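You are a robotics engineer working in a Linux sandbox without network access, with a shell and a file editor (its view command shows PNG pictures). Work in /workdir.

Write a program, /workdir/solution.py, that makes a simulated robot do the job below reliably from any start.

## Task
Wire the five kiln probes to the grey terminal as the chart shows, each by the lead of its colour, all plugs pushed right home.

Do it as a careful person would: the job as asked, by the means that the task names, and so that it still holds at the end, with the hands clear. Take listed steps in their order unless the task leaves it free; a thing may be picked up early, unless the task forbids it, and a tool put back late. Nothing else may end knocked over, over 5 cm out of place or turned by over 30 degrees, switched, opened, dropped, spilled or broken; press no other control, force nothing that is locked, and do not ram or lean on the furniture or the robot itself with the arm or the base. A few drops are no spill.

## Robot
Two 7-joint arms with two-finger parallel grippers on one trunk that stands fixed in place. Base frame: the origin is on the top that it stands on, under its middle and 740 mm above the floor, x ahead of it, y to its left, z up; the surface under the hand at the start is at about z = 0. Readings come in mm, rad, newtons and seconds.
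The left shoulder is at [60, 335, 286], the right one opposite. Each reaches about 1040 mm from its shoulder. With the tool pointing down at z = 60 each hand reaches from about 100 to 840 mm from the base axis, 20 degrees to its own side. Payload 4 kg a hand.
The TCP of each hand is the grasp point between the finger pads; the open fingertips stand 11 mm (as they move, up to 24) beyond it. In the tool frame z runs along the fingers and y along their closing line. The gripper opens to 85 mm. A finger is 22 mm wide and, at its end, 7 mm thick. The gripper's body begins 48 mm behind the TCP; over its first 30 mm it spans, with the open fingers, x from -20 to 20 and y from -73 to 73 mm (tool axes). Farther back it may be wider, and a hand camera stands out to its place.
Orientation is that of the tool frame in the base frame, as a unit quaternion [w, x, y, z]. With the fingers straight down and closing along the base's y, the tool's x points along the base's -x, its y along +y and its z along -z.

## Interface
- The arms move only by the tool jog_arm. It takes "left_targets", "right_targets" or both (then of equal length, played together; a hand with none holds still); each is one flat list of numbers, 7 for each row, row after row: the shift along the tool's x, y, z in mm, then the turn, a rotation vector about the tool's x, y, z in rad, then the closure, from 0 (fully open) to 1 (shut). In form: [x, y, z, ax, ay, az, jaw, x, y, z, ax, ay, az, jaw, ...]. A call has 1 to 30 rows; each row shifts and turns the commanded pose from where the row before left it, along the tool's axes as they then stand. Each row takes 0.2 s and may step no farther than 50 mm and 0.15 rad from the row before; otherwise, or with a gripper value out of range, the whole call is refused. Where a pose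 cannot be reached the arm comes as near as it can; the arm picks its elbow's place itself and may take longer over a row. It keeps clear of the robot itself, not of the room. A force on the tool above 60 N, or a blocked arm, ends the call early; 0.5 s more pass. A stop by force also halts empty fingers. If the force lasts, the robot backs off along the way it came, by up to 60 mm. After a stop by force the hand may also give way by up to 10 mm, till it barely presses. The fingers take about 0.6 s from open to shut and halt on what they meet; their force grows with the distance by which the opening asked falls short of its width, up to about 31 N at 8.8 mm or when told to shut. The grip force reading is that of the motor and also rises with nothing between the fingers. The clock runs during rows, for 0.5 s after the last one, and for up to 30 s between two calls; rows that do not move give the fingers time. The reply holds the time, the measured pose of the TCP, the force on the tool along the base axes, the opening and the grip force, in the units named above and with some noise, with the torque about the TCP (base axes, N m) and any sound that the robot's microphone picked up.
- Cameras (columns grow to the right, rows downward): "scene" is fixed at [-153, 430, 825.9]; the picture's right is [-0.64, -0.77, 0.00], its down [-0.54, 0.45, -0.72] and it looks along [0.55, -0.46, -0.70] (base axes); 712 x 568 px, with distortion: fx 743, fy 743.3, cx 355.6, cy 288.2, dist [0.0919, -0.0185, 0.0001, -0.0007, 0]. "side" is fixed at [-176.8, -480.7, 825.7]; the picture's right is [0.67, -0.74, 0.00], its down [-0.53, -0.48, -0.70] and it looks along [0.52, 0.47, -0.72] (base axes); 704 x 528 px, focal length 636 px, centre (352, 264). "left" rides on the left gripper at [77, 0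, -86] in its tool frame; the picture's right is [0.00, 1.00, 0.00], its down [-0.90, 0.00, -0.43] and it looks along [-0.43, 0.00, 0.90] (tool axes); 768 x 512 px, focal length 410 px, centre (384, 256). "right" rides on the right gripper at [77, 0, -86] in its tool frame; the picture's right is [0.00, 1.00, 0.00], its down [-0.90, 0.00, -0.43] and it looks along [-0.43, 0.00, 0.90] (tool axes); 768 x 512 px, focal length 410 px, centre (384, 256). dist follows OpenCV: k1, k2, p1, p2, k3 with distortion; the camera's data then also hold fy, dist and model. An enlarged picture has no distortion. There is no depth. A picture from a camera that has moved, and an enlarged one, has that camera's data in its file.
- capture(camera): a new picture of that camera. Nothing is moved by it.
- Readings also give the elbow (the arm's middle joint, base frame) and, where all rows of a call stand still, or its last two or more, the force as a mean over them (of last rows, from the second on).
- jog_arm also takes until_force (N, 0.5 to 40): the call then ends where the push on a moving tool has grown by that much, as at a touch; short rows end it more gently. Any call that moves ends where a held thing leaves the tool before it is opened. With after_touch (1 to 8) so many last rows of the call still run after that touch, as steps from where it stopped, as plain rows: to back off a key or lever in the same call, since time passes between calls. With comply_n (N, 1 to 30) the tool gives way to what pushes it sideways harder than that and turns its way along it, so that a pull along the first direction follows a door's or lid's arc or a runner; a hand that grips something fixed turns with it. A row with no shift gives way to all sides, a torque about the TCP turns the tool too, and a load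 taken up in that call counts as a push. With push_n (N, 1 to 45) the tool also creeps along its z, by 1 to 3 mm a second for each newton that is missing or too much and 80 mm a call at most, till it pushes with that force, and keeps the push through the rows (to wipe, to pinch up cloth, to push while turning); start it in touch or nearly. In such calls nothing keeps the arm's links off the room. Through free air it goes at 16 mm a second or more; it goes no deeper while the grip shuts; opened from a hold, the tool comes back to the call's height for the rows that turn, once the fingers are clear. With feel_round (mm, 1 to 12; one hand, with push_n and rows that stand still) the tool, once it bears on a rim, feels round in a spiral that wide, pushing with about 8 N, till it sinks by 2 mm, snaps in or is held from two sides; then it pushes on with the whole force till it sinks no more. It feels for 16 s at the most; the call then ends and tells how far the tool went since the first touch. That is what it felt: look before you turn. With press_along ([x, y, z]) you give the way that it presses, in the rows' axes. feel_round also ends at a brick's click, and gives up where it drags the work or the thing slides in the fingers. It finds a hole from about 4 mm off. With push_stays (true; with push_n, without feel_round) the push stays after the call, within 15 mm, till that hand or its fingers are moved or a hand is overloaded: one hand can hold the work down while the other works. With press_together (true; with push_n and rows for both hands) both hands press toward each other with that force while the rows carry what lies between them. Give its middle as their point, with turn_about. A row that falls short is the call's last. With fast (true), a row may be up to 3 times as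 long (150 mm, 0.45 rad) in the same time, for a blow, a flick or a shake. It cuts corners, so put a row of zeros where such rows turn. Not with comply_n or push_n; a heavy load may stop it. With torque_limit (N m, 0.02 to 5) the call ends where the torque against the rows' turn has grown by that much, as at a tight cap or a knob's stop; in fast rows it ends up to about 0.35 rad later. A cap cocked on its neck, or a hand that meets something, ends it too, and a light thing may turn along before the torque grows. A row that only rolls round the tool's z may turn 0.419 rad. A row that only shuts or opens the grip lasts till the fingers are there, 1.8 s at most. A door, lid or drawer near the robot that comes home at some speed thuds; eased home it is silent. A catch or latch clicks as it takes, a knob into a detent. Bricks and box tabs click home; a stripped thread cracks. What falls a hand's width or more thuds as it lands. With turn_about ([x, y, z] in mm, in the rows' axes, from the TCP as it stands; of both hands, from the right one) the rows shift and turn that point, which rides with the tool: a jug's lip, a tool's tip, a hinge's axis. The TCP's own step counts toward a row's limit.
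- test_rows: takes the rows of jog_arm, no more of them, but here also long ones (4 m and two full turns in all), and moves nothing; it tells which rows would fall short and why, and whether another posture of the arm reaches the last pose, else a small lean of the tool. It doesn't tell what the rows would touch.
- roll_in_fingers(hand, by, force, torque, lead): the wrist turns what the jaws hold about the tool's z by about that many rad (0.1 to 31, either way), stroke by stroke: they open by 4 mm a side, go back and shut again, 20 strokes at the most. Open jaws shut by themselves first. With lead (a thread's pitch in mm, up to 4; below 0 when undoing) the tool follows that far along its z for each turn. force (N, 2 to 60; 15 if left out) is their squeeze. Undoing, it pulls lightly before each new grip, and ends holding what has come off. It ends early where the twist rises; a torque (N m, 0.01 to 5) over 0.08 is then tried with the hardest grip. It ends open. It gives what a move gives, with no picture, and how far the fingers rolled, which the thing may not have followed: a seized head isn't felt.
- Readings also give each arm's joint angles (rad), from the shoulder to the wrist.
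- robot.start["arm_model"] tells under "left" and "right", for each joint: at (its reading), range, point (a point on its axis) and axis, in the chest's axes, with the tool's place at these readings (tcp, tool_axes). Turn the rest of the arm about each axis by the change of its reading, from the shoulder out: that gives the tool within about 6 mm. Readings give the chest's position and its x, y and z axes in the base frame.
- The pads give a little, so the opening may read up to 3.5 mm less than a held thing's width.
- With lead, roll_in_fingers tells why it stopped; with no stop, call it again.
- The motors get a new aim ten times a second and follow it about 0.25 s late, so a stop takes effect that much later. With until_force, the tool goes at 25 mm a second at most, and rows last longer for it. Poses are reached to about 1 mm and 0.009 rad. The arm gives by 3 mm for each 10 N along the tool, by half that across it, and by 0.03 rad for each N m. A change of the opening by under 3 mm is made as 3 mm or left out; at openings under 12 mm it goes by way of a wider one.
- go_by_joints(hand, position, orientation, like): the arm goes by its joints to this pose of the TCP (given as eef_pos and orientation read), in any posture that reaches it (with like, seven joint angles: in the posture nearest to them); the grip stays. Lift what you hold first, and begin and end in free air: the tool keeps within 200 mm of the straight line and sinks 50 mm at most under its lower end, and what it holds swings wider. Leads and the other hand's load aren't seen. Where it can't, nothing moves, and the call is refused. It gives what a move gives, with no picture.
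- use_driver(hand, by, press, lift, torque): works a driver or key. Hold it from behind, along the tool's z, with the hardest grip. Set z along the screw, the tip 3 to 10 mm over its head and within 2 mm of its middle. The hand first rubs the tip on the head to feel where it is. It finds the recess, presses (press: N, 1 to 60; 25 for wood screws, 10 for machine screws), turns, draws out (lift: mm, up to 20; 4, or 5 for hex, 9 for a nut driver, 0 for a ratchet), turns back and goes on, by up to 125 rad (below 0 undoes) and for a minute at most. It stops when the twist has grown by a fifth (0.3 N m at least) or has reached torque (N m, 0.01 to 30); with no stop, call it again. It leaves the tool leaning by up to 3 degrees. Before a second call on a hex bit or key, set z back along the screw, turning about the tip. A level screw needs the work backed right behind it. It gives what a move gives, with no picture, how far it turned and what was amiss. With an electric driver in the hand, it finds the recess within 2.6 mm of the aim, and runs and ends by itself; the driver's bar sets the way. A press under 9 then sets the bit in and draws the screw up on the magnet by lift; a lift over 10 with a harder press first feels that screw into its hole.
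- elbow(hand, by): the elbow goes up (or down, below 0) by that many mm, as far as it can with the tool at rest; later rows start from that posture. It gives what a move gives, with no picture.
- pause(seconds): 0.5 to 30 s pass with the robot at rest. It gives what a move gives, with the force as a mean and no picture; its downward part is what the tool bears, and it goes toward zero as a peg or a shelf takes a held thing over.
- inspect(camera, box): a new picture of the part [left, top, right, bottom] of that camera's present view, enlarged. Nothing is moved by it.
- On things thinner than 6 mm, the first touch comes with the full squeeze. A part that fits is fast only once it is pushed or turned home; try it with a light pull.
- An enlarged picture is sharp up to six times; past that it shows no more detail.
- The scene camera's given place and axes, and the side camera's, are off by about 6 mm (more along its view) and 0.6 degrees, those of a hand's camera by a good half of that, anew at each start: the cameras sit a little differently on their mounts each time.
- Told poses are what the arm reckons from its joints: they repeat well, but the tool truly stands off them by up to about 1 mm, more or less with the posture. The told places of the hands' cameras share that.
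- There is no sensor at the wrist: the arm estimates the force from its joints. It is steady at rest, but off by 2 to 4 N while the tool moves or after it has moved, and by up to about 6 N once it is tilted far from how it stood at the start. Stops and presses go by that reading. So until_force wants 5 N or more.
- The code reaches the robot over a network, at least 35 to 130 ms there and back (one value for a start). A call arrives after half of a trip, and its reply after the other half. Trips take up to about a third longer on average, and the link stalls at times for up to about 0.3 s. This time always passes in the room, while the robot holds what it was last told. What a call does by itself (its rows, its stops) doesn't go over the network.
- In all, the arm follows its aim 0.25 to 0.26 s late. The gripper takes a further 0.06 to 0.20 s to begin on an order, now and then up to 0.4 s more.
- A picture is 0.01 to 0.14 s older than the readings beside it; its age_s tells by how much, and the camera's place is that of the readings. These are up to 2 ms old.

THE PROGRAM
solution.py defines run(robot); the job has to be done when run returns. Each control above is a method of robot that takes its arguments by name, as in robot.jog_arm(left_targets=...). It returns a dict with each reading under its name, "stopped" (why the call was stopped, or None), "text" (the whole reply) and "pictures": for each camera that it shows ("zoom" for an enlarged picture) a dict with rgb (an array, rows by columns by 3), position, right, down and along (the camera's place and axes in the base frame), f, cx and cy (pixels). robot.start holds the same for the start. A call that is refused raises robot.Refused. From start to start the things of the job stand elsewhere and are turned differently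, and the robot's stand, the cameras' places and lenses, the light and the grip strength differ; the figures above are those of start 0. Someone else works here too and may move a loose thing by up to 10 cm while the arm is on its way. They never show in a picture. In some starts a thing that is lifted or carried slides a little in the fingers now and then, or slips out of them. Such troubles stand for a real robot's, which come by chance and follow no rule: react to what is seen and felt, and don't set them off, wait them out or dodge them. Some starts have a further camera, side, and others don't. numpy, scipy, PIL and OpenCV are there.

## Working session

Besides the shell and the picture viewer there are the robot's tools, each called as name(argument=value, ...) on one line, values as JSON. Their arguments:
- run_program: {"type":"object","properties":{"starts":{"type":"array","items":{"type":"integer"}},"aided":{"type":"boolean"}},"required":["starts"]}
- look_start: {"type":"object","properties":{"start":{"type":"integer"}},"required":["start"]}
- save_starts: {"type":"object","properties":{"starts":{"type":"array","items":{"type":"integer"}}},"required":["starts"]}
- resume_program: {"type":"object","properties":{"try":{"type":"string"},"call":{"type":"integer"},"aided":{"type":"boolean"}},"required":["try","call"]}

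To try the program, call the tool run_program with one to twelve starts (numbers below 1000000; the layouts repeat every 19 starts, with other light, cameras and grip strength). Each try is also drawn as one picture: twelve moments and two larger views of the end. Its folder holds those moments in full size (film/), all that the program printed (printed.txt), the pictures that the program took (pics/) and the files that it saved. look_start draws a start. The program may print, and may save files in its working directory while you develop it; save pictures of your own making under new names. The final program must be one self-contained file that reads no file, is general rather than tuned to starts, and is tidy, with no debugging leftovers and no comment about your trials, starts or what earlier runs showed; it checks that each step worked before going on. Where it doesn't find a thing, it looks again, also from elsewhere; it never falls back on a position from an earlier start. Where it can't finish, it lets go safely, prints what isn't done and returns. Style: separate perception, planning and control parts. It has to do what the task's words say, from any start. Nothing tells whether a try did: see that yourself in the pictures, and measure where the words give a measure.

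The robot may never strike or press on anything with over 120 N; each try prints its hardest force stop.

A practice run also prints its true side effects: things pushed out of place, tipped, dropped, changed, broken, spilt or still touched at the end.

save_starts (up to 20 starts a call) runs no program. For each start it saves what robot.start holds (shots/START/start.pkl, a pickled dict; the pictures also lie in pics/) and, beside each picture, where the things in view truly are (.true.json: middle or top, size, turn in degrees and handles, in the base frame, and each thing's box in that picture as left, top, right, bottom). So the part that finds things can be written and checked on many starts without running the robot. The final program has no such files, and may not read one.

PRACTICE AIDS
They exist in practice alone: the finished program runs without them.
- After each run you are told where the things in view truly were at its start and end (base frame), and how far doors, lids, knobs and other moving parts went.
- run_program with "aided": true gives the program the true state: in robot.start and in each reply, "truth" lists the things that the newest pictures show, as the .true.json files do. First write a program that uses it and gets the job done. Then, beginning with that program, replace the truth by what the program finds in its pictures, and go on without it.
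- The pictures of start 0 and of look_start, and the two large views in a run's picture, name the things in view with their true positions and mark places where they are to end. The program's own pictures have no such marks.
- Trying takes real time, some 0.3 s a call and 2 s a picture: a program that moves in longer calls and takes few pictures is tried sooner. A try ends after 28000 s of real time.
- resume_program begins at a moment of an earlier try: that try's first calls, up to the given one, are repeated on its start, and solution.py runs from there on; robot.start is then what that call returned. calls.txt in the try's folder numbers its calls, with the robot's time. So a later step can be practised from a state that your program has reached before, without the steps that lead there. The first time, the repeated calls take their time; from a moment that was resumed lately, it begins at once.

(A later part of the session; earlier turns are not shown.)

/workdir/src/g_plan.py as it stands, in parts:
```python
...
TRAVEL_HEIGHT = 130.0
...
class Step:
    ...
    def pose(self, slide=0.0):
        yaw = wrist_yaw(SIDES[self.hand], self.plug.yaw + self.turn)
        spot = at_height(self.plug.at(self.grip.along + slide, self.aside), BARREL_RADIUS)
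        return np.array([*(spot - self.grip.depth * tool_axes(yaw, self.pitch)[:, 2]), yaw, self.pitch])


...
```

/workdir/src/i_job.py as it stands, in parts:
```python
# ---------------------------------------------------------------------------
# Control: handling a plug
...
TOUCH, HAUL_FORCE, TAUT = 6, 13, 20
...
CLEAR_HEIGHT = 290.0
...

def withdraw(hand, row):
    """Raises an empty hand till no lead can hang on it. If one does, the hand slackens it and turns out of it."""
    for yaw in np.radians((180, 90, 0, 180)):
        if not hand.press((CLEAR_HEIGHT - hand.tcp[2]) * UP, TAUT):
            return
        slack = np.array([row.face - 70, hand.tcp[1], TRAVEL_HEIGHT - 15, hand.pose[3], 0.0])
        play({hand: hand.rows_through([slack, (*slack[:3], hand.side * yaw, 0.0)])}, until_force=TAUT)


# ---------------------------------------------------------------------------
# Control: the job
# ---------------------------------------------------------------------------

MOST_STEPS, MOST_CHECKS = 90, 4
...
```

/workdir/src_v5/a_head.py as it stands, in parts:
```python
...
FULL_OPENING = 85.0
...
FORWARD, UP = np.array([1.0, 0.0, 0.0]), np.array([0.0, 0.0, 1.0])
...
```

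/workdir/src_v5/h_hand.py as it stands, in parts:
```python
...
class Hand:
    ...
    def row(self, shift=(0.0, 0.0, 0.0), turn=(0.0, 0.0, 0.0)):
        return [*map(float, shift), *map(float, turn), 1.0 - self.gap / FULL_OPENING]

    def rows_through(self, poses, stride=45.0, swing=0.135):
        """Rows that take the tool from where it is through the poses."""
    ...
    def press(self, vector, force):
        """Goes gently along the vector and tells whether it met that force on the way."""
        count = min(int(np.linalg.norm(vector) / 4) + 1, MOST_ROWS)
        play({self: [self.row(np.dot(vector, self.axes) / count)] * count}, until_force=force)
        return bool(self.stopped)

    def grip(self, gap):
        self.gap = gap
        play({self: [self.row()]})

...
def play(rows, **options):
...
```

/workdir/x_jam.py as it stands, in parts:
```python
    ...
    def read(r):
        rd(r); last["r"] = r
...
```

```bash
cd /workdir && python3 - <<'E'
def sub(f,a,b,n=1):
    s=open('src/'+f).read(); assert s.count(a)>=1,(f,a); assert n==0 or s.count(a)==n,(f,a,s.count(a)); open('src/'+f,'w').write(s.replace(a,b))
s=open('src/i_job.py').read()
a=s.index('def withdraw'); b=s.index('# ------',a)
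s=s[:a]+'''def withdraw(hand, row):
    """Raises an empty hand till no lead can hang on it. If one does, the hand slackens it, opens wide and twists."""
    for yaw, roll in ((hand.pose[3], 0.0), (0.0, 0.6), (hand.side * np.pi, -0.6), (hand.side * np.pi / 2, 0.0)):
        if not hand.press((CLEAR_HEIGHT - hand.tcp[2]) * UP, TAUT):
            return
        slack = (row.face - 70, hand.tcp[1], TRAVEL_HEIGHT)
        play({hand: hand.rows_through([(*slack, hand.pose[3], 0.0)])}, until_force=TAUT)
        hand.grip(FULL_OPENING)
        twist = hand.rows_through([(*slack, yaw, 0.0)]) + [hand.row(turn=(roll / 5, 0.0, 0.0))] * 5
        play({hand: twist}, until_force=TAUT)


'''+s[b:]
open('src/i_job.py','w').write(s)
E
grep -l black_cases t*.py; cat t21.py; echo -----; cat t22.py; echo ----; cat t24.py
```

```text
t20.py
t21.py
import sys
from dev import *
cases=pickle.load(open('black_cases.pkl','rb'))
rows=[]
for r,n,close,c,face in cases:
    v=L(r,n); row=Row([Socket(np.array([face,y],float),None,False,'x') for y in (-400,400)])
    cell=0.5 if close else 1.0; h=100 if close else 200
    T=TableMap(v,c[:2]-h,c[:2]+h,cell,row.hides)
    pts=at_height(mesh(c[:2]-h,c[:2]+h,cell),7.5); rgb=v.sample(pts)
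    level=(rgb/T.bare_table(rgb,T.seen>0)).mean(-1).astype(np.float32)
    share=T.shares['black']; bulk=cv2.GaussianBlur(share,(0,0),4.5/cell)
    peaks=np.argwhere((bulk>0.55)&(bulk==cv2.dilate(bulk,np.ones((int(12/cell),)*2))))*cell+T.low
    peaks=[p for p in peaks if distance(p,c[:2])<28]
    if not peaks: rows.append((r,n,close,None)); continue
    p=max((T.fit_plug('black',q) for q in peaks),key=lambda p:p.score)
    ok=(c[:2]-p.middle)@heading(p.yaw)
    yaw=p.yaw if ok>0 else p.yaw+np.pi   # true pin direction
    f=[]
    for y in (yaw,yaw+np.pi):
        cab=T.cable_towards('black',p.middle,y)
        lens=np.arange(21.,41,1.5); sl=np.linspace(-.25,.25,11)[:,None,None]; of=np.linspace(-3,3,5)[None,:,None]
        aside=sl*(lens-20)+of
        P=p.middle+lens[:,None]*heading(y)+aside[...,None]*across(y)
        lv=T.read(level,P)
        f+= [cab, lv.mean(-1).min()]
    rows.append((r,n,close,dict(ok=ok,err=distance(p.middle+10*heading(yaw),c[:2]),score=p.score,f=f)))
pickle.dump(rows,open('black_rows.pkl','wb'))
-----
import pickle,numpy as np,cv2
rows=pickle.load(open('black_rows.pkl','rb'))
im=np.full((700,1400,3),255,np.uint8)
for r,n,close,d in rows:
    if d is None: print('none',r,n,close); continue
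    f=d['f']; x=f[2]-f[0]; y=f[1]-f[3]
    if d['err']>8: print('off',r,n,close,round(d['err']),round(d['score'],2),np.round(f,2)); continue
    if x<0.1 or y<0.03: print(r,n,close,'ok %.1f'%d['ok'],round(d['score'],2),'cable pin %.2f cab %.2f | level pin %.2f cab %.2f'%(f[0],f[2],f[1],f[3]))
    cv2.circle(im,(int(700*close+350+300*x),int(350-400*y)),3,(0,0,255) if close else (255,0,0),-1)
for k in (0,700): cv2.line(im,(k+350,0),(k+350,700),(0,0,0)); 
cv2.line(im,(0,350),(1400,350),(0,0,0)); cv2.imwrite('view/a.png',im)
----
# full-map check of plug finding on runs 010/012/013: flips, ghosts, misses
import re,sys,glob
import dev
from dev import *
src=sys.argv[1]
exec(''.join(open(f).read() for f in sorted(glob.glob(f'/workdir/{src}/[a-y]_*.py'))))
tot=Counter(); G=[]
for f in sorted(sum((glob.glob(f'runs/{p}*/log.txt') for p in sys.argv[2:]),[])):
    r=f.split('/')[1]; txt=open(f).read()
    m=re.search(r'ROW (\S+) (.*)',txt)
    if not m: continue
    S0=eval(m[2]); mid=(min(s[2] for s in S0)+max(s[2] for s in S0))/2
    ns=[(int(x),False) for x in re.findall(r'STEP.* p(\d+) \|',txt)][::2]
    ns=ns+[(n-1,False) for n,_ in ns]+[(n+1,True) for n,_ in ns]
    for n,close in ns:
        try: v=L(r,n)
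        except Exception: continue
        if not v.truth or close!=(v.tcp[2]<200): continue
        row=Row([Socket(np.array(s[1:]),None,False,s[0]) for s in S0])
        tp=tplugs(v.truth)
        for col,c,d in tp:
            for s in row.sockets:
                if s.colour==col and c[2]>40 and distance(c[:2],s.xy)<15: s.filled=True
        if close:
            m0=(v.tcp+v.tool[:,2]*(v.tcp[2]-7.5)/-v.tool[2,2])[:2]; T=TableMap(v,m0-100,m0+100,0.5,row.hides)
        else: T=TableMap(v,(30,mid-610),(row.face,mid+610),1.0,row.hides)
        import gc; gc.collect()
        for p in T.plugs:
            if close and distance(p.middle,m0)>45: continue
            k='black' if p.colour=='black' else 'col'
            if not row.empty(p.colour): continue
            cands=[t for t in tp if t[0]==p.colour]
            t=min(cands,key=lambda t:distance(t[1][:2],p.middle)) if cands else None
            if t is None or distance(t[1][:2],p.middle)>25:
                tot[k,close,'ghost']+=1; G.append(f'ghost {r} {n} {close} {p.colour} {p.middle.round()} {p.score:.2f}'); continue
            if (t[1][:2]-p.middle)@heading(p.yaw)<0: tot[k,close,'flip']+=1; G.append(f'flip {r} {n} {close} {p.colour} {p.middle.round()} {p.score:.2f}')
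            else: tot[k,close,'ok']+=1; tot[k,close,'weak']+=p.score<0.6
print(sorted(tot.items())); open(f'ghosts_{src}.txt','w').write('\n'.join(G)+'\n')
```

```bash
cd /workdir && ls && wc -l src/*.py && cat build.sh
```

```text
__pycache__
black_cases.pkl
black_rows.pkl
build.sh
dev.py
devhooks.py
geo.py
ghosts_src.txt
ghosts_src_v3.txt
hA.pkl
hB.pkl
holds.pkl
holds_a.pkl
holds_b.pkl
kin.py
lg.sh
lib0.py
lib1.py
mem.sh
mont.py
o_v3.txt
pics
runs
shots
show.sh
solution.py
src
src_v1
src_v2
src_v3
src_v4
src_v5
st.sh
start0
steps.py
sv.py
sw.py
t1.py
t10.py
t11.py
t12.py
t13.py
t14.py
t15.py
t16.py
t17.py
t18.py
t19.py
t2.py
t20.py
t21.py
t22.py
t23.py
t24.py
t25.py
t26.py
t27.py
t28.py
t3.py
t30.py
t31.py
t32.py
t33.py
t34.py
t35.py
t36.py
t4.py
t5.py
t6.py
t7.py
t8.py
t9.py
t_collect.py
ver.py
view
x_fail.py
x_half.py
x_ik.py
x_jam.py
x_snag.py
  114 src/a_head.py
  164 src/b_view.py
  115 src/c_sockets.py
   86 src/d_chart.py
  194 src/e_table.py
   59 src/f_held.py
  302 src/g_plan.py
  151 src/h_hand.py
  437 src/i_job.py
 1622 total
#!/bin/bash
# build.sh final | dev [extra files]
cd /workdir
if [ "$1" = final ]; then cat src/[a-y]_*.py > solution.py; else shift; cat src/[a-y]_*.py "$@" devhooks.py > solution.py; fi
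python3 -m py_compile solution.py && wc -l solution.py
```

```bash
cd /workdir && cat src/a_head.py src/b_view.py src/e_table.py
```

```text
"""Wire the kiln probes to the terminal as the wiring chart shows.

The hand cameras find the sockets, read the chart and map the leads. Each plug
is taken by its barrel from above, lined up with its socket in the hand camera
and pushed until it snaps home. A plug that can't be taken where it lies is
first moved to a free place. Lengths are in mm, angles in rad, forces in N.
"""
from collections import Counter
from contextlib import suppress
from dataclasses import dataclass, replace
from functools import cached_property, lru_cache, partial
from itertools import islice, product

import cv2
import numpy as np
from scipy import ndimage, optimize
from scipy.spatial.transform import Rotation

# The leads. Distances along a plug count from its shoulder, where the pin begins.
COLOURS = ("red", "yellow", "green", "blue", "black")
BARREL_LENGTH, BARREL_RADIUS = 30.0, 7.5
PIN_LENGTH, PIN_RADIUS = 30.0, 3.0
SLEEVE_LENGTH = 10.0
CABLE_LENGTH = 455.0

# The terminal, the probes and the table.
SOCKET_HEIGHT, SOCKET_PITCH = 50.0, 50.0
CASE_HEIGHT = 86.0
TABLE_HALF_WIDTH = 610.0

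# The robot.
SIDES = {"left": 1.0, "right": -1.0}
PAD_HALF_WIDTH, PAD_THICKNESS = 11.0, 7.0
FULL_OPENING = 85.0
TIP_OPEN, TIP_SHUT, OPEN_PAD_END = 11.0, 24.0, 8.0
SHOULDER, WRIST_LENGTH, WRIST_REACH = (60.0, 335.0, 286.0), 310.0, (260.0, 715.0)
EASY_JOINTS = (-0.2, 0.5, -0.8, 1.2, 0.1, 1.9, 2.5)
WRIST_MIDDLE, WRIST_SWING = np.radians(135), np.radians(155)
MOST_ROWS = 30
FORWARD, UP = np.array([1.0, 0.0, 0.0]), np.array([0.0, 0.0, 1.0])


# ---------------------------------------------------------------------------
# Geometry
# ---------------------------------------------------------------------------

def heading(yaw):
    return np.array([np.cos(yaw), np.sin(yaw)])


def across(yaw):
    return np.array([-np.sin(yaw), np.cos(yaw)])


def bearing(vector):
    return float(np.arctan2(vector[1], vector[0]))


def wrap(angle):
    return (angle + np.pi) % (2 * np.pi) - np.pi


def distance(a, b):
    return np.linalg.norm(np.subtract(a, b), axis=-1)


def ramp(value, none, full):
    """0 up to one bound, 1 from the other on, and rising evenly between them."""
    return np.clip((value - none) / (full - none), 0, 1)


def at_height(xy, z):
    xy = np.asarray(xy, float)[..., :2]
    return np.concatenate([xy, np.full(xy.shape[:-1] + (1,), float(z))], axis=-1)


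def rectangle(x0, x1, y0, y1, step=1.0):
    """Points that fill a rectangle."""
    xs = np.linspace(x0, x1, int(round((x1 - x0) / step)) + 1)
    ys = np.linspace(y0, y1, int(round((y1 - y0) / step)) + 1)
    return np.stack(np.meshgrid(xs, ys), axis=-1).reshape(-1, 2)


def mesh(low, high, cell):
    """The points of a plane grid, as an array over its first and second coordinate."""
    return np.stack(np.meshgrid(*(np.arange(a, b, cell) for a, b in zip(low, high)), indexing="ij"), axis=-1)


def place(points, origin, yaw):
    """Plane points turned by yaw and shifted; origin and yaw may be arrays of poses."""
    c, s = np.cos(np.asarray(yaw))[..., None], np.sin(np.asarray(yaw))[..., None]
    x, y = points[:, 0], points[:, 1]
    return np.stack([c * x - s * y, s * x + c * y], axis=-1) + np.asarray(origin)[..., None, :]


def tool_axes(yaw, pitch=0.0):
    """Fingers down with the camera behind them, leaning forward by pitch."""
    return Rotation.from_euler("ZY", [yaw, -pitch]).as_matrix() @ np.diag([-1.0, 1.0, -1.0])


def tip_length(opening):
    """How far the fingertips stand beyond the TCP."""
    return TIP_SHUT - (TIP_SHUT - TIP_OPEN) * (opening / FULL_OPENING) ** 3


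def wrist_yaw(side, yaw):
    """The yaw as an angle within the turn that this side's wrist can make."""
    return side * (WRIST_MIDDLE + wrap(side * yaw - WRIST_MIDDLE))


def axes_of(quaternion):
    return Rotation.from_quat(np.roll(quaternion, -1)).as_matrix()


# ---------------------------------------------------------------------------
# Perception: cameras
# ---------------------------------------------------------------------------

def lookup(image, pixels):
    """Bilinear samples of an image at (column, row) places of any array shape."""
    flat = np.asarray(pixels, np.float32).reshape(-1, 2)
    padded = np.pad(flat, ((0, -len(flat) % 1024), (0, 0))).reshape(-1, 1024, 2)
    values = cv2.remap(image, padded, None, cv2.INTER_LINEAR)
    values = values.reshape((-1,) + image.shape[2:])[:len(flat)]
    return values.reshape(np.shape(pixels)[:-1] + image.shape[2:])


# How each lead's red, green and blue compare with those of the table.
TINTS = {"red": (0.96, 0.24, 0.25), "yellow": (1.10, 1.04, 0.37),
         "green": (0.24, 0.74, 0.38), "blue": (0.19, 0.38, 1.03)}


def chroma(tint):
    level = np.mean(tint, axis=-1, keepdims=True)
    return (tint - level) / (level + 0.15)


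def colour_shares(tint):
    """How far each pixel has each lead's colour, from 0 to 1, along a new last axis."""
    own = chroma(tint)
    full = chroma(np.array(list(TINTS.values()), np.float32))
    strength = np.linalg.norm(full, axis=-1)
    along = own @ (full.T / strength)
    alike = along / (np.linalg.norm(own, axis=-1, keepdims=True) + 1e-6)
    shares = ramp(along / strength, 0.25, 0.65) * ramp(alike, 0.8, 0.9)
    shares *= ramp(tint.max(axis=-1, keepdims=True), 0.25, 0.45)
    level = tint.mean(axis=-1)
    shares[..., COLOURS.index("yellow")] *= ramp(level, 0.4, 0.6)
    # Black plastic is very dark, or bluish where it shines. Shadows are warm.
    cool = (tint[..., 2] - tint[..., 0]) / (level + 0.1)
    black = ramp(np.clip(0.55 + 1.5 * cool, 0.25, 0.8) - level, 0, 0.15) * ramp(cool, 0.55, 0.45)
    black *= ramp(shares.max(axis=-1), 0.5, 0)
    return np.concatenate([shares, black[..., None]], axis=-1).astype(np.float32)


class Mount:
    """Where a hand's camera sits on its tool."""

    def __init__(self, picture, tcp, axes):
        self.axes = np.array([picture["right"], picture["down"], picture["along"]]) @ axes
        self.told = (np.asarray(picture["position"]) - tcp) @ axes
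        self.error = np.zeros(3)
        self.focal, self.centre = picture["f"], np.array([picture["cx"], picture["cy"]])
        self.size = np.shape(picture["rgb"])[1::-1]

    def box_round(self, points):
        """The part of the camera's view that holds these points of the tool's frame."""
        local = (points - self.told - self.error) @ self.axes.T
        pixels = local[:, :2] / np.maximum(local[:, 2:], 1.0) * self.focal + self.centre
        low = np.clip(pixels.min(axis=0), 0, np.subtract(self.size, 32))
        high = np.clip(pixels.max(axis=0), low + 32, self.size)
        return [int(round(v)) for v in (*low, *high)]


class View:
    """A hand camera's picture, with the poses of the camera and its tool."""

    def __init__(self, picture, mount, opening):
        self.opening = opening
        self.rgb = np.asarray(picture["rgb"], np.float32)
        self.focal = picture["f"]
        self.centre = np.array([picture["cx"], picture["cy"]]) - 0.5
        self.axes = np.array([picture["right"], picture["down"], picture["along"]])
        self.tool = self.axes.T @ mount.axes
        self.tcp = np.asarray(picture["position"]) - self.tool @ mount.told
        self.origin = self.from_tool(mount.told + mount.error)

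    def from_tool(self, points):
        return np.asarray(points) @ self.tool.T + self.tcp

    def project(self, points):
        local = (np.asarray(points) - self.origin) @ self.axes.T
        return local[..., :2] / np.maximum(local[..., 2:], 1.0) * self.focal + self.centre

    def sample(self, points):
        return lookup(self.rgb, self.project(points))

    def frames(self, points, margin=1.0):
        """Whether the points are in the picture."""
        pixels = self.project(points)
        return ((pixels > margin) & (pixels < np.subtract(self.rgb.shape[1::-1], 1 + margin))).all(axis=-1)

    def shows(self, points):
        """Whether the points are in the picture and clear of the fingers."""
        fingertips = self.project(self.from_tool([PAD_HALF_WIDTH, 0, tip_length(self.opening)]))
        return self.frames(points) & (self.project(points)[..., 1] < fingertips[1])

    def through(self, points, z):
        """Where the lines of sight through the points reach the height z."""
        rays = np.asarray(points) - self.origin
        return self.origin + rays * (z - self.origin[2]) / rays[..., 2:]


class Edges:
    """Rates how well short line pieces, given in the tool's frame, lie on a picture's edges."""

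    def __init__(self, view, blur):
        self.view = view
        smooth = cv2.GaussianBlur(np.sqrt(view.rgb + 4), (0, 0), blur)
        self.slopes = [cv2.Sobel(smooth, cv2.CV_32F, *order) * blur / 8 for order in ((1, 0), (0, 1))]

    def ignore(self, point, radius):
        """Wipes out the edges round a point of the room."""
        size = radius * self.view.focal / distance(point, self.view.origin)
        for slope in self.slopes:
            cv2.circle(slope, np.int32(self.view.project(point)).tolist(), int(size), 0, cv2.FILLED)

    def support(self, starts, ends):
        a, b = (self.view.project(self.view.from_tool(p)) for p in (starts, ends))
        along = (b - a) / distance(a, b)[..., None]
        by_column, by_row = (lookup(slope, (a + b) / 2) for slope in self.slopes)
        crossing = np.linalg.norm(by_row * along[..., :1] - by_column * along[..., 1:], axis=-1)
        running = np.linalg.norm(by_column * along[..., :1] + by_row * along[..., 1:], axis=-1)
        strength = np.maximum(crossing - 0.5 * running, 0)
        return (strength / (strength + 0.6)).mean(axis=-1)


def line_pieces(*lines):
    """Start and end points of the pieces of some polylines."""
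    return np.vstack([line[:-1] for line in lines]), np.vstack([line[1:] for line in lines])


def grid(*ranges):
    return np.stack(np.meshgrid(*ranges), axis=-1).reshape(-1, len(ranges))


def ranked(score, trials):
    """The trials, the best first. They are rated a batch at a time, which spares memory."""
    scores = [score(trials[first:first + 500]) for first in range(0, len(trials), 500)]
    return trials[np.argsort(-np.concatenate([[], *scores]))]


def climb(score, start, steps):
    """The nearest maximum of a score and its value."""
    simplex = np.vstack([start, start + np.diag(steps)])
    best = optimize.minimize(lambda p: -score(p), start, method="Nelder-Mead",
                             options={"initial_simplex": simplex, "xatol": 0.01, "fatol": 1e-5})
    return best.x, -best.fun


def mount_error(views):
    """How far a camera truly is from its assumed place, by the outline of the open pads."""
    lines = []
    for side in SIDES.values():
        inner, outer = side * FULL_OPENING / 2, side * (FULL_OPENING / 2 + PAD_THICKNESS)
        corners = [(PAD_HALF_WIDTH, outer, -8), (PAD_HALF_WIDTH, outer, 0), (PAD_HALF_WIDTH, inner, 0),
                   (-PAD_HALF_WIDTH, inner, 0), (-PAD_HALF_WIDTH, inner, -30)]
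        lines += [np.linspace(a, b, 9) + OPEN_PAD_END * UP for a, b in zip(corners, corners[1:])]
    starts, ends = line_pieces(*lines)

    def rating(all_edges, errors):
        return sum(edges.support(starts - errors[..., None, :], ends - errors[..., None, :]) for edges in all_edges)

    rough, sharp = ([Edges(view, blur) for view in views] for blur in (2.0, 1.0))
    trials = grid(*[np.arange(-12, 12.1, 0.8)] * 3)
    return climb(partial(rating, sharp), ranked(partial(rating, rough), trials)[0], [0.4] * 3)[0]


# ---------------------------------------------------------------------------
# Perception: leads on the table
# ---------------------------------------------------------------------------

@dataclass(eq=False)
class Plug:
    """A loose plug: the place of its shoulder and the way its pin points."""
    colour: str
    xy: np.ndarray
    yaw: float
    score: float = 0.0
    table: "TableMap" = None

    def at(self, along, aside=0.0):
        return self.xy + along * heading(self.yaw) + aside * across(self.yaw)

    @property
    def middle(self):
        return self.at(-BARREL_LENGTH / 2)

    def spine(self):
        """Points along the plug and the raised start of its cable, and its radius at each."""
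        along = np.arange(-BARREL_LENGTH - 25, PIN_LENGTH, 3.0)
        on_barrel = (along > 3 - BARREL_LENGTH) & (along < -3)
        return self.at(along[:, None]), np.where(on_barrel, BARREL_RADIUS, PIN_RADIUS)

    def cover(self, first, last):
        """How surely another cable lies across a stretch of the plug, from 0 to 1."""
        slant = 12
        along = np.arange(first - slant, last + slant)
        lines = self.at(along[:, None], np.array([-11.0, -2.0, 0.0, 2.0, 11.0])[:, None, None])
        worst = 0.0
        for colour in set(COLOURS) - {self.colour}:
            share = self.table.read(self.table.shares[colour], lines)
            crossing = share[1:-1].mean(axis=0)
            if colour == "black":  # A plug has dark parts and a shadow too, but not on both its sides.
                crossing = np.minimum(crossing, ndimage.maximum_filter1d(share[[0, -1]], 2 * slant + 1).min(axis=0))
            worst = max(worst, ndimage.uniform_filter1d(crossing, 3)[slant:-slant].max())
        return float(worst)


class TableMap:
    """A part of the table from above, with the share of each lead's colour in each cell."""

    def __init__(self, view, low, high, cell, hides=None, level=BARREL_RADIUS):
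        self.low, self.middle, self.cell = np.array(low, float), np.add(low, high) / 2, cell
        points = at_height(mesh(low, high, cell), level)
        seen = view.shows(points) & ~(hides(view, points) if hides else np.False_)
        rgb = view.sample(points)
        self.seen = seen.astype(np.float32)
        tint = rgb / self.bare_table(rgb, seen)
        self.shade = np.where(seen, tint.mean(axis=-1), 0.4).astype(np.float32)
        shares = colour_shares(tint)
        shares[..., -1] = np.maximum(shares[..., -1], self.black_lines(tint, shares[..., :-1].max(axis=-1)))
        shares *= self.seen[..., None]
        self.shares = dict(zip(COLOURS, np.moveaxis(shares, -1, 0).copy()))
        self.clutter = shares.max(axis=-1)

    def bare_table(self, rgb, seen):
        """The colour that the table would have in each cell with nothing on it."""
        stride = int(round(5 / self.cell))
        coarse, known = rgb[::stride, ::stride], seen[::stride, ::stride]
        if known.sum() < 100:
            return np.full(3, 255, np.float32)
        usual = np.median(coarse[known], axis=0)
        coarse = np.where(known[..., None], coarse, usual).astype(np.uint8)
        local = cv2.blur(cv2.medianBlur(coarse, 15).astype(np.float32), (5, 5))
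        return np.maximum(cv2.resize(local, rgb.shape[1::-1]), 0.4 * usual)

    def black_lines(self, tint, coloured):
        """The share of thin black cable, which blurs to a colourless line that is darker than both its sides."""
        def disc(width):
            return cv2.getStructuringElement(cv2.MORPH_ELLIPSE, (int(width / self.cell) | 1,) * 2)

        smooth = cv2.GaussianBlur(tint, (0, 0), 0.6 / self.cell)
        sides = cv2.morphologyEx(smooth, cv2.MORPH_CLOSE, disc(9))
        dip = 1 - smooth / np.maximum(sides, 0.5)
        least, most = dip.min(axis=-1), dip.max(axis=-1)
        share = ramp(least, 0.2, 0.4) * ramp(least / (most + 1e-6), 0.7, 0.8) * ramp(sides.mean(axis=-1), 0.45, 0.55)
        return share * ramp(cv2.dilate(coloured, disc(4)), 0.5, 0.0)

    def read(self, layer, points):
        return lookup(layer, ((points - self.low) / self.cell)[..., ::-1])

    @property
    def plugs(self):
        return [replace(plug, table=self) for plug in self.sightings]

    @cached_property
    def sightings(self):
        """The plugs on the map, but for faint black ones that are only the pin or the shadow of another."""
        found = [plug for colour in COLOURS for plug in self.plugs_of(colour)]
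        return [plug for plug in found if plug.colour != "black" or plug.score > 0.7
                or all(distance(plug.middle, other.spine()[0]).min() > 16 for other in found
                       if other.score > plug.score)]

    def plugs_of(self, colour):
        share = self.shares[colour]
        bulk = cv2.GaussianBlur(share, (0, 0), 4.5 / self.cell)
        peaks = np.argwhere((bulk > 0.55) & (bulk == cv2.dilate(bulk, np.ones((int(12 / self.cell),) * 2))))
        peaks = sorted(peaks, key=lambda peak: -bulk[tuple(peak)])[:8]
        return distinct([self.fit_plug(colour, self.low + self.cell * peak) for peak in peaks])

    def fit_plug(self, colour, near):
        """The plug whose barrel best covers the patch of colour at that place."""
        half = BARREL_LENGTH / 2
        barrel = rectangle(1 - half, half - 1, -6.5, 6.5, 2.0)
        outline = rectangle(-half - 5, half + 5, 5.0, 11.0, 2.0)
        flank = outline[(np.abs(outline) > (half + 1, 8.5)).any(axis=1)]

        def cover(part, pose, layer=self.shares[colour]):
            return self.read(layer, place(part, pose[..., :2], pose[..., 2])).mean(axis=-1)

        def fit(pose):
            return cover(barrel, pose) - (cover(flank, pose) + cover(-flank, pose)) / 2

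        trials = grid(*[np.arange(-9, 9.1, 3)] * 2, np.radians(np.arange(0, 180, 12))) + (*near, 0)
        pose, _ = climb(fit, ranked(fit, trials)[0], [1.5, 1.5, 0.1])
        ahead, behind = (self.cable_towards(colour, pose[:2], pose[2] + turn) for turn in (0, np.pi))
        yaw = wrap(pose[2] + (np.pi if ahead > behind else 0))
        score = cover(barrel, pose) - max(cover(flank, pose), cover(-flank, pose))
        score *= min(1.0, 0.4 + 2 * abs(ahead - behind)) * cover(np.vstack([flank, -flank]), pose, self.seen) ** 2
        return Plug(colour, pose[:2] + half * heading(yaw), yaw, float(score))

    def stretches(self, colour):
        """Straight pieces of that colour's cable, each given as a plug lying there, both ways round."""
        share = self.shares[colour]
        cells = np.argwhere(cv2.GaussianBlur(share, (0, 0), 1.5 / self.cell) > 0.45) * self.cell + self.low
        line = rectangle(-18, 18, -1, 1, 2.0)
        asides, yaws = grid(np.arange(-4, 4.1, 1.0), np.radians(np.arange(0, 180, 5))).T
        found = []
        for near in cells[np.unique(cells // 25, axis=0, return_index=True)[1]]:
            middles = near + asides[:, None] * across(yaws).T
            on, left, right = (self.read(share, place(line + (0, shift), middles, yaws)).mean(axis=-1)
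                               for shift in (0, 7, -7))
            scores = on - np.maximum(left, right)
            best = np.argmax(scores)
            if scores[best] > 0.6:
                found += [Plug(colour, middles[best] + BARREL_LENGTH / 2 * heading(yaw), yaw, scores[best], self)
                          for yaw in (yaws[best], yaws[best] - np.pi)]
        return found

    def cable_towards(self, colour, middle, yaw):
        """How well a cable of that colour leaves a barrel in that direction."""
        lengths = np.arange(20.0, 76.0, 2.5)
        slants, bends = grid(np.linspace(-0.2, 0.2, 9), np.linspace(-0.008, 0.008, 9)).T[..., None]
        aside = slants * lengths + bends * np.maximum(lengths - 25, 0) ** 2
        lines = middle + lengths[:, None] * heading(yaw) + aside[..., None] * across(yaw)
        on, left, right = (self.read(self.shares[colour], lines + shift * across(yaw)) for shift in (0, 8, -8))
        fit = on - np.maximum(left, right)
        if colour != "black":
            return fit.mean(axis=-1).max()
        # A pin may pass for black, but it is never as dark as the cable.
        shade = self.read(self.shade, lines[:, lengths < 42]).mean(axis=-1).min()
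        return fit[:, lengths > 34].mean(axis=-1).max() - 3 * min(shade, 0.45)


def barrel_ends(view, sockets, face):
    """For each socket with a barrel of its colour before it, how far before the face that barrel ends."""
    barrel, behind = rectangle(1, 17, -6, 6), rectangle(-6, -1, 5, 7)
    trials = grid(np.arange(-60, -20, 0.5), np.arange(-10, 10.1, 1.0))
    ends = {}
    for socket in sockets:
        mouth = np.array([face, socket.xy[1]])
        table = TableMap(view, mouth - (130, 100), mouth + (-1, 100), 0.5, level=SOCKET_HEIGHT)
        inside, left, right = (table.read(table.shares[socket.colour], trials[:, None] + part + mouth).mean(axis=-1)
                               for part in (barrel, behind, behind * (1, -1)))
        score = inside - (left + right) / 2
        if score.max() > 0.4:
            ends[socket] = -trials[np.argmax(score), 0]
    return ends


def distinct(plugs):
    """The plugs, the surest first, with each one named once."""
    kept = []
    for plug in sorted(plugs, key=lambda plug: -plug.score):
        if plug.score > 0.35 and all(distance(plug.middle, other.middle) > 14 for other in kept):
            kept.append(plug)
    return kept


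def loose_plugs(tables, close_looks, row):
    """Of each colour as many plugs as sockets are empty. A close look overrules the maps near its middle."""
    seen = [plug for table in tables for plug in table.plugs]
    for table in close_looks:
        seen = [plug for plug in seen if distance(plug.middle, table.middle) > 30]
        seen += [plug for plug in table.plugs if distance(plug.middle, table.middle) <= 30]
    plugs = []
    for colour in COLOURS:
        plugs += distinct(plug for plug in seen if plug.colour == colour)[:len(row.empty(colour))]
    return plugs
```

```bash
cd /workdir && cat src/c_sockets.py src/d_chart.py src/f_held.py
```

```text
# ---------------------------------------------------------------------------
# Perception: sockets and their labels
# ---------------------------------------------------------------------------

@dataclass(eq=False)
class Socket:
    """A socket in a face that looks at the robot. The chart gives it a colour."""
    xy: np.ndarray
    label: np.ndarray
    on_terminal: bool
    colour: str = ""
    tried: bool = False
    filled: bool = False


def socket_contrast(view, places):
    """How much darker a socket-sized spot on an upright face is than all round it."""
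    blur = max(0.5, 0.5 * view.focal / distance(view.origin, places.reshape(-1, 3).mean(axis=0)))
    shade = np.log(cv2.GaussianBlur(view.rgb.mean(axis=2), (0, 0), blur) + 12)
    turns = np.linspace(0, 2 * np.pi, 8, endpoint=False)
    circle = np.stack([0 * turns, np.cos(turns), np.sin(turns)], axis=-1)
    inside = np.mean([lookup(shade, view.project(places + 2.0 * step)) for step in circle], axis=0)
    outside = np.min([lookup(shade, view.project(places + 6.0 * step)) for step in circle], axis=0)
    return np.where(view.frames(places, margin=12 * blur), outside - inside, 0.0)


def socket_level(low, high, cell):
    return at_height(mesh(low, high, cell), SOCKET_HEIGHT)


def find_terminal(view):
    """The middle one of five evenly spaced sockets in a row, or None."""
    places = socket_level((260, -450), (620, 450), 1.0)
    contrast = socket_contrast(view, places)
    nearby = ndimage.maximum_filter(contrast, size=(7, 5))
    weakest = np.min([np.roll(nearby, int(k * SOCKET_PITCH), axis=1) for k in range(-2, 3)], axis=0)
    score = np.minimum(contrast, weakest) + 0.1 * contrast
    best = np.unravel_index(np.argmax(score), score.shape)
    return places[best][:2] if score[best] > 0.45 else None


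def socket_spots(view, low, high):
    """The centre and the contrast of each socket-like spot in a stretch of the faces."""
    places = socket_level(low, high, 0.5)
    contrast = socket_contrast(view, places)
    spots = []
    for peak in np.argwhere((contrast > 0.25) & (contrast == ndimage.maximum_filter(contrast, size=81))):
        best = contrast[tuple(peak)]
        core = (contrast > 0.7 * best) & (distance(places, places[tuple(peak)]) < 5)
        spots.append((places[core][:, :2].mean(axis=0), float(best)))
    return spots


def find_sockets(view, terminal, low, high):
    """The labelled sockets in a stretch of the row that the terminal stands in."""
    sockets = []
    for xy, contrast in socket_spots(view, (terminal[0] - 12, low), (terminal[0] + 12, high)):
        on_terminal = abs(xy[1] - terminal[1]) < 2.5 * SOCKET_PITCH
        height, aside = np.moveaxis(mesh((-31.5, -22.5), (-8.0, 22.5), 0.25), -1, 0)
        patch = np.stack([xy[0] + 0 * aside, xy[1] - aside, SOCKET_HEIGHT - height], axis=-1)
        if contrast > 0.5 and view.shows(patch).all():
            label = lettering(view.sample(patch).mean(axis=-1), dark=on_terminal)
            if label is not None:
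                sockets.append(Socket(xy, label, on_terminal))
    return sockets


def lettering(patch, dark):
    """The writing on a plain patch, cut to its outline and scaled to one size, or None."""
    ink = cv2.GaussianBlur(-patch if dark else patch, (0, 0), 1.0)
    middle = ink[:, ink.shape[1] // 5:-ink.shape[1] // 5]
    ground, full = np.percentile(middle, (30, 97))
    parts, _ = ndimage.label(ink > (ground + full) / 2)
    letters = [k + 1 for k, (rows, columns) in enumerate(ndimage.find_objects(parts))
               if 0.35 < (rows.stop - rows.start) / len(ink) < 0.97
               and 0.2 < (rows.stop + rows.start) / 2 / len(ink) < 0.8
               and columns.stop - columns.start > 0.12 * len(ink)]
    if not letters or full - ground < 20:
        return None
    mask = np.isin(parts, letters)
    box = ndimage.find_objects(mask.astype(int))[0]
    shape = cv2.GaussianBlur(cv2.resize(mask[box].astype(np.float32), (48, 32), interpolation=cv2.INTER_AREA),
                             (0, 0), 1.2)
    shape -= shape.mean()
    return shape.ravel() / (np.linalg.norm(shape) + 1e-6)


class Row:
    """The terminal and the probes, which stand side by side."""

    def __init__(self, sockets):
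        self.sockets = sockets
        self.face = float(np.median([socket.xy[0] for socket in sockets]))
        self.ends = (min(socket.xy[1] for socket in sockets) - 45, max(socket.xy[1] for socket in sockets) + 45)
        self.middle = sum(self.ends) / 2

    def filled(self, colour=None):
        return [socket for socket in self.sockets if socket.filled and colour in (None, socket.colour)]

    def empty(self, colour=None):
        return [socket for socket in self.sockets if not socket.filled and colour in (None, socket.colour)]

    def under_way(self):
        """The colours of the leads that have been taken to a socket, but aren't yet in at both ends."""
        return {socket.colour for socket in self.sockets if socket.tried and self.empty(socket.colour)}

    def hides(self, view, points):
        """Whether the cases or the plugs in them hide these points of the table."""
        level = view.through(points, SOCKET_HEIGHT)
        hidden = (view.through(points, 0.0)[..., 0] > self.face - 4) | (level[..., 0] > self.face - 4)
        for socket in self.filled():
            hidden |= (level[..., 0] > self.face - 50) & (np.abs(level[..., 1] - socket.xy[1]) < 16)
        return hidden


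# ---------------------------------------------------------------------------
# Perception: the chart
# ---------------------------------------------------------------------------

# Where a line's two labels stand: along its coloured bar, and in lines from it.
PROBE_CELL = ((-0.285, -0.60), (-0.012, 0.18))
TERMINAL_CELL = ((1.025, -0.60), (1.18, 0.18))


def chart_tint(view):
    bright = view.rgb[view.rgb.mean(axis=2) >= np.percentile(view.rgb.mean(axis=2), 75)]
    return view.rgb / np.median(bright, axis=0)


def find_bars(view, face):
    """The two ends, left one first, of each coloured bar that shows above the cases."""
    shares = colour_shares(chart_tint(view))
    skyline = view.project([face, view.origin[1], CASE_HEIGHT])[1]
    bars = {}
    for colour, share in zip(TINTS, np.moveaxis(shares, -1, 0)):
        parts, count = ndimage.label(cv2.blur(share, (7, 1)) > 0.3)
        longest = 0.06 * view.rgb.shape[1]
        for k, (rows, columns) in enumerate(ndimage.find_objects(parts)):
            if columns.stop - columns.start > longest and rows.start > skyline:
                row, column = np.nonzero(parts == k + 1)
                line = np.polyfit(column, row, 1)
                if np.std(row - np.polyval(line, column)) < 0.02 * np.ptp(column):
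                    longest = np.ptp(column)
                    bars[colour] = np.array([(c, np.polyval(line, c)) for c in (column.max(), column.min())])
    return bars


def box_round_bars(view, bars):
    """The part of the picture that holds the bars and their labels."""
    ends = np.vstack(list(bars.values()))
    margin = np.ptp(ends[:, 0]) * np.array([0.45, 0.35])
    corners = np.clip([ends.min(axis=0) - margin, ends.max(axis=0) + margin], 0, view.rgb.shape[1::-1])
    return [int(v) for v in corners.ravel()]


def read_chart(view, face):
    """For each lead colour the probe's label and the terminal's label, or None."""
    bars = find_bars(view, face)
    if len(bars) < len(TINTS):
        return None
    order = sorted(bars, key=lambda colour: -bars[colour][:, 1].mean())
    gaps = -np.diff([bars[colour][:, 1].mean() for colour in order])
    lines = dict(zip(order, np.cumsum([0, *np.round(gaps / np.median(gaps))])))
    ends = np.array([(end, lines[colour]) for colour in order for end in (0, 1)], float)
    pixels = np.vstack([bars[colour] for colour in order])
    warp = cv2.findHomography(ends, pixels)[0]
    if warp is None or max(lines.values()) >= len(COLOURS):
        return None

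    def to_picture(points):
        return cv2.perspectiveTransform(points.reshape(1, -1, 2), warp).reshape(points.shape)

    def patch(line, low, high):
        points = np.stack(np.meshgrid(np.arange(low[0], high[0], 0.0015), np.linspace(low[1], high[1], 90)), axis=-1)
        return lookup(shade, to_picture(points + (0, line)))

    if distance(to_picture(ends), pixels).max() > 0.2 * np.median(gaps):
        return None
    shade = view.rgb.mean(axis=2)
    free = set(range(int(max(lines.values())) + 1 - len(COLOURS), len(COLOURS))) - set(lines.values())
    lines["black"] = min(free, key=lambda line: patch(line, (0.1, -0.05), (0.9, 0.05)).mean())
    chart = {colour: (lettering(patch(line, *PROBE_CELL), dark=False),
                      lettering(patch(line, *TERMINAL_CELL), dark=True)) for colour, line in lines.items()}
    return None if any(label is None for pair in chart.values() for label in pair) else chart


def match_labels(chart, sockets):
    """The sockets that the chart names, each with its lead's colour, or None if a label is in doubt."""
    named = []
    for column, on_terminal in enumerate((False, True)):
        group = [socket for socket in sockets if socket.on_terminal == on_terminal]
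        if len(group) < len(COLOURS):
            return None
        likeness = np.array([[chart[colour][column] @ socket.label for socket in group] for colour in COLOURS])
        lines, picks = optimize.linear_sum_assignment(likeness, maximize=True)
        if likeness[lines, picks].min() < 0.6 or (likeness.argmax(axis=1) != picks).any():
            return None
        named += [replace(group[pick], colour=colour) for colour, pick in zip(COLOURS, picks)]
    return named


# ---------------------------------------------------------------------------
# Perception: the plug in the hand
# ---------------------------------------------------------------------------

@dataclass
class Hold:
    """How a plug sits in the pads: its shoulder ahead of the TCP, its axis below it, and its pin's rise."""
    ahead: float
    below: float
    rise: float = 0.0
    support: float = 0.0


def held_points(holds, points):
    """The tool-frame places of points given along, beside and above a held plug's shoulder."""
    ahead, below, rise = np.moveaxis(holds, -1, 0)
    shoulder = np.stack([ahead * np.cos(rise), ahead * np.sin(rise) - below], axis=-1)
    forward, upward = np.moveaxis(place(points[:, ::2], shoulder, rise), -1, 0)
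    return np.stack([-forward, np.broadcast_to(points[:, 1], forward.shape), -upward], axis=-1)


def plug_outline():
    """Pieces of the edges that a held plug shows to the camera behind it."""
    def arc(along, radius, first, last, count=9):
        turns = np.radians(np.linspace(first, last, count))
        return np.stack([along + 0 * turns, radius * np.sin(turns), radius * np.cos(turns)], axis=-1)

    tip = PIN_LENGTH - PIN_RADIUS
    turns = np.radians(np.linspace(-80, 80, 11))
    nose = np.stack([0.7 * np.cos(turns), np.sin(turns), 0.7 * np.cos(turns)], axis=-1) * PIN_RADIUS + (tip, 0, 0)
    rear, neck = -BARREL_LENGTH, -BARREL_LENGTH - SLEEVE_LENGTH
    lines = [nose, arc(0, BARREL_RADIUS, -60, 60, 13), arc(rear, BARREL_RADIUS, -135, 135, 19)]
    for side in SIDES.values():
        lines.append(np.linspace((9, side * PIN_RADIUS, 0), (tip, side * PIN_RADIUS, 0), 5))
        lines.append(np.linspace((rear - 4, side * 3.6, 0), (neck, side * 3.0, 0), 4))
    return line_pieces(*lines)


def find_hold(view, expected, mouth):
    """Fits the plug's outline to an enlarged picture of the pads and the socket's mouth before them."""
    starts, ends = plug_outline()
    usual = np.array([expected.ahead, expected.below, expected.rise])

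    def rating(edges, holds):
        change = holds - usual
        change[..., 1] -= expected.ahead * np.minimum(holds[..., 2], 0)  # A plug that lay nose down had its back up.
        strain = ((change / (8, 2.2, 0.3)) ** 2).sum(axis=-1)
        return edges.support(held_points(holds, starts), held_points(holds, ends)) - 0.05 * np.sqrt(strain + 0.1)

    rough, sharp = Edges(view, 3.0), Edges(view, 1.5)
    for edges in (rough, sharp):  # The mouth's rim looks much like the pin's nose.
        edges.ignore(at_height(mouth, SOCKET_HEIGHT), 2 * PIN_RADIUS)
    trials = usual + grid(np.arange(-14, 12.1, 0.5), np.arange(-5, 5.1, 1.0), np.radians(np.arange(-15, 30.1, 1.5)))
    seeds = ranked(partial(rating, rough), trials)[:40:8]
    best, support = max((climb(partial(rating, sharp), seed, [0.4, 0.4, 0.01]) for seed in seeds),
                        key=lambda result: result[1])
    return Hold(*best, support)
```

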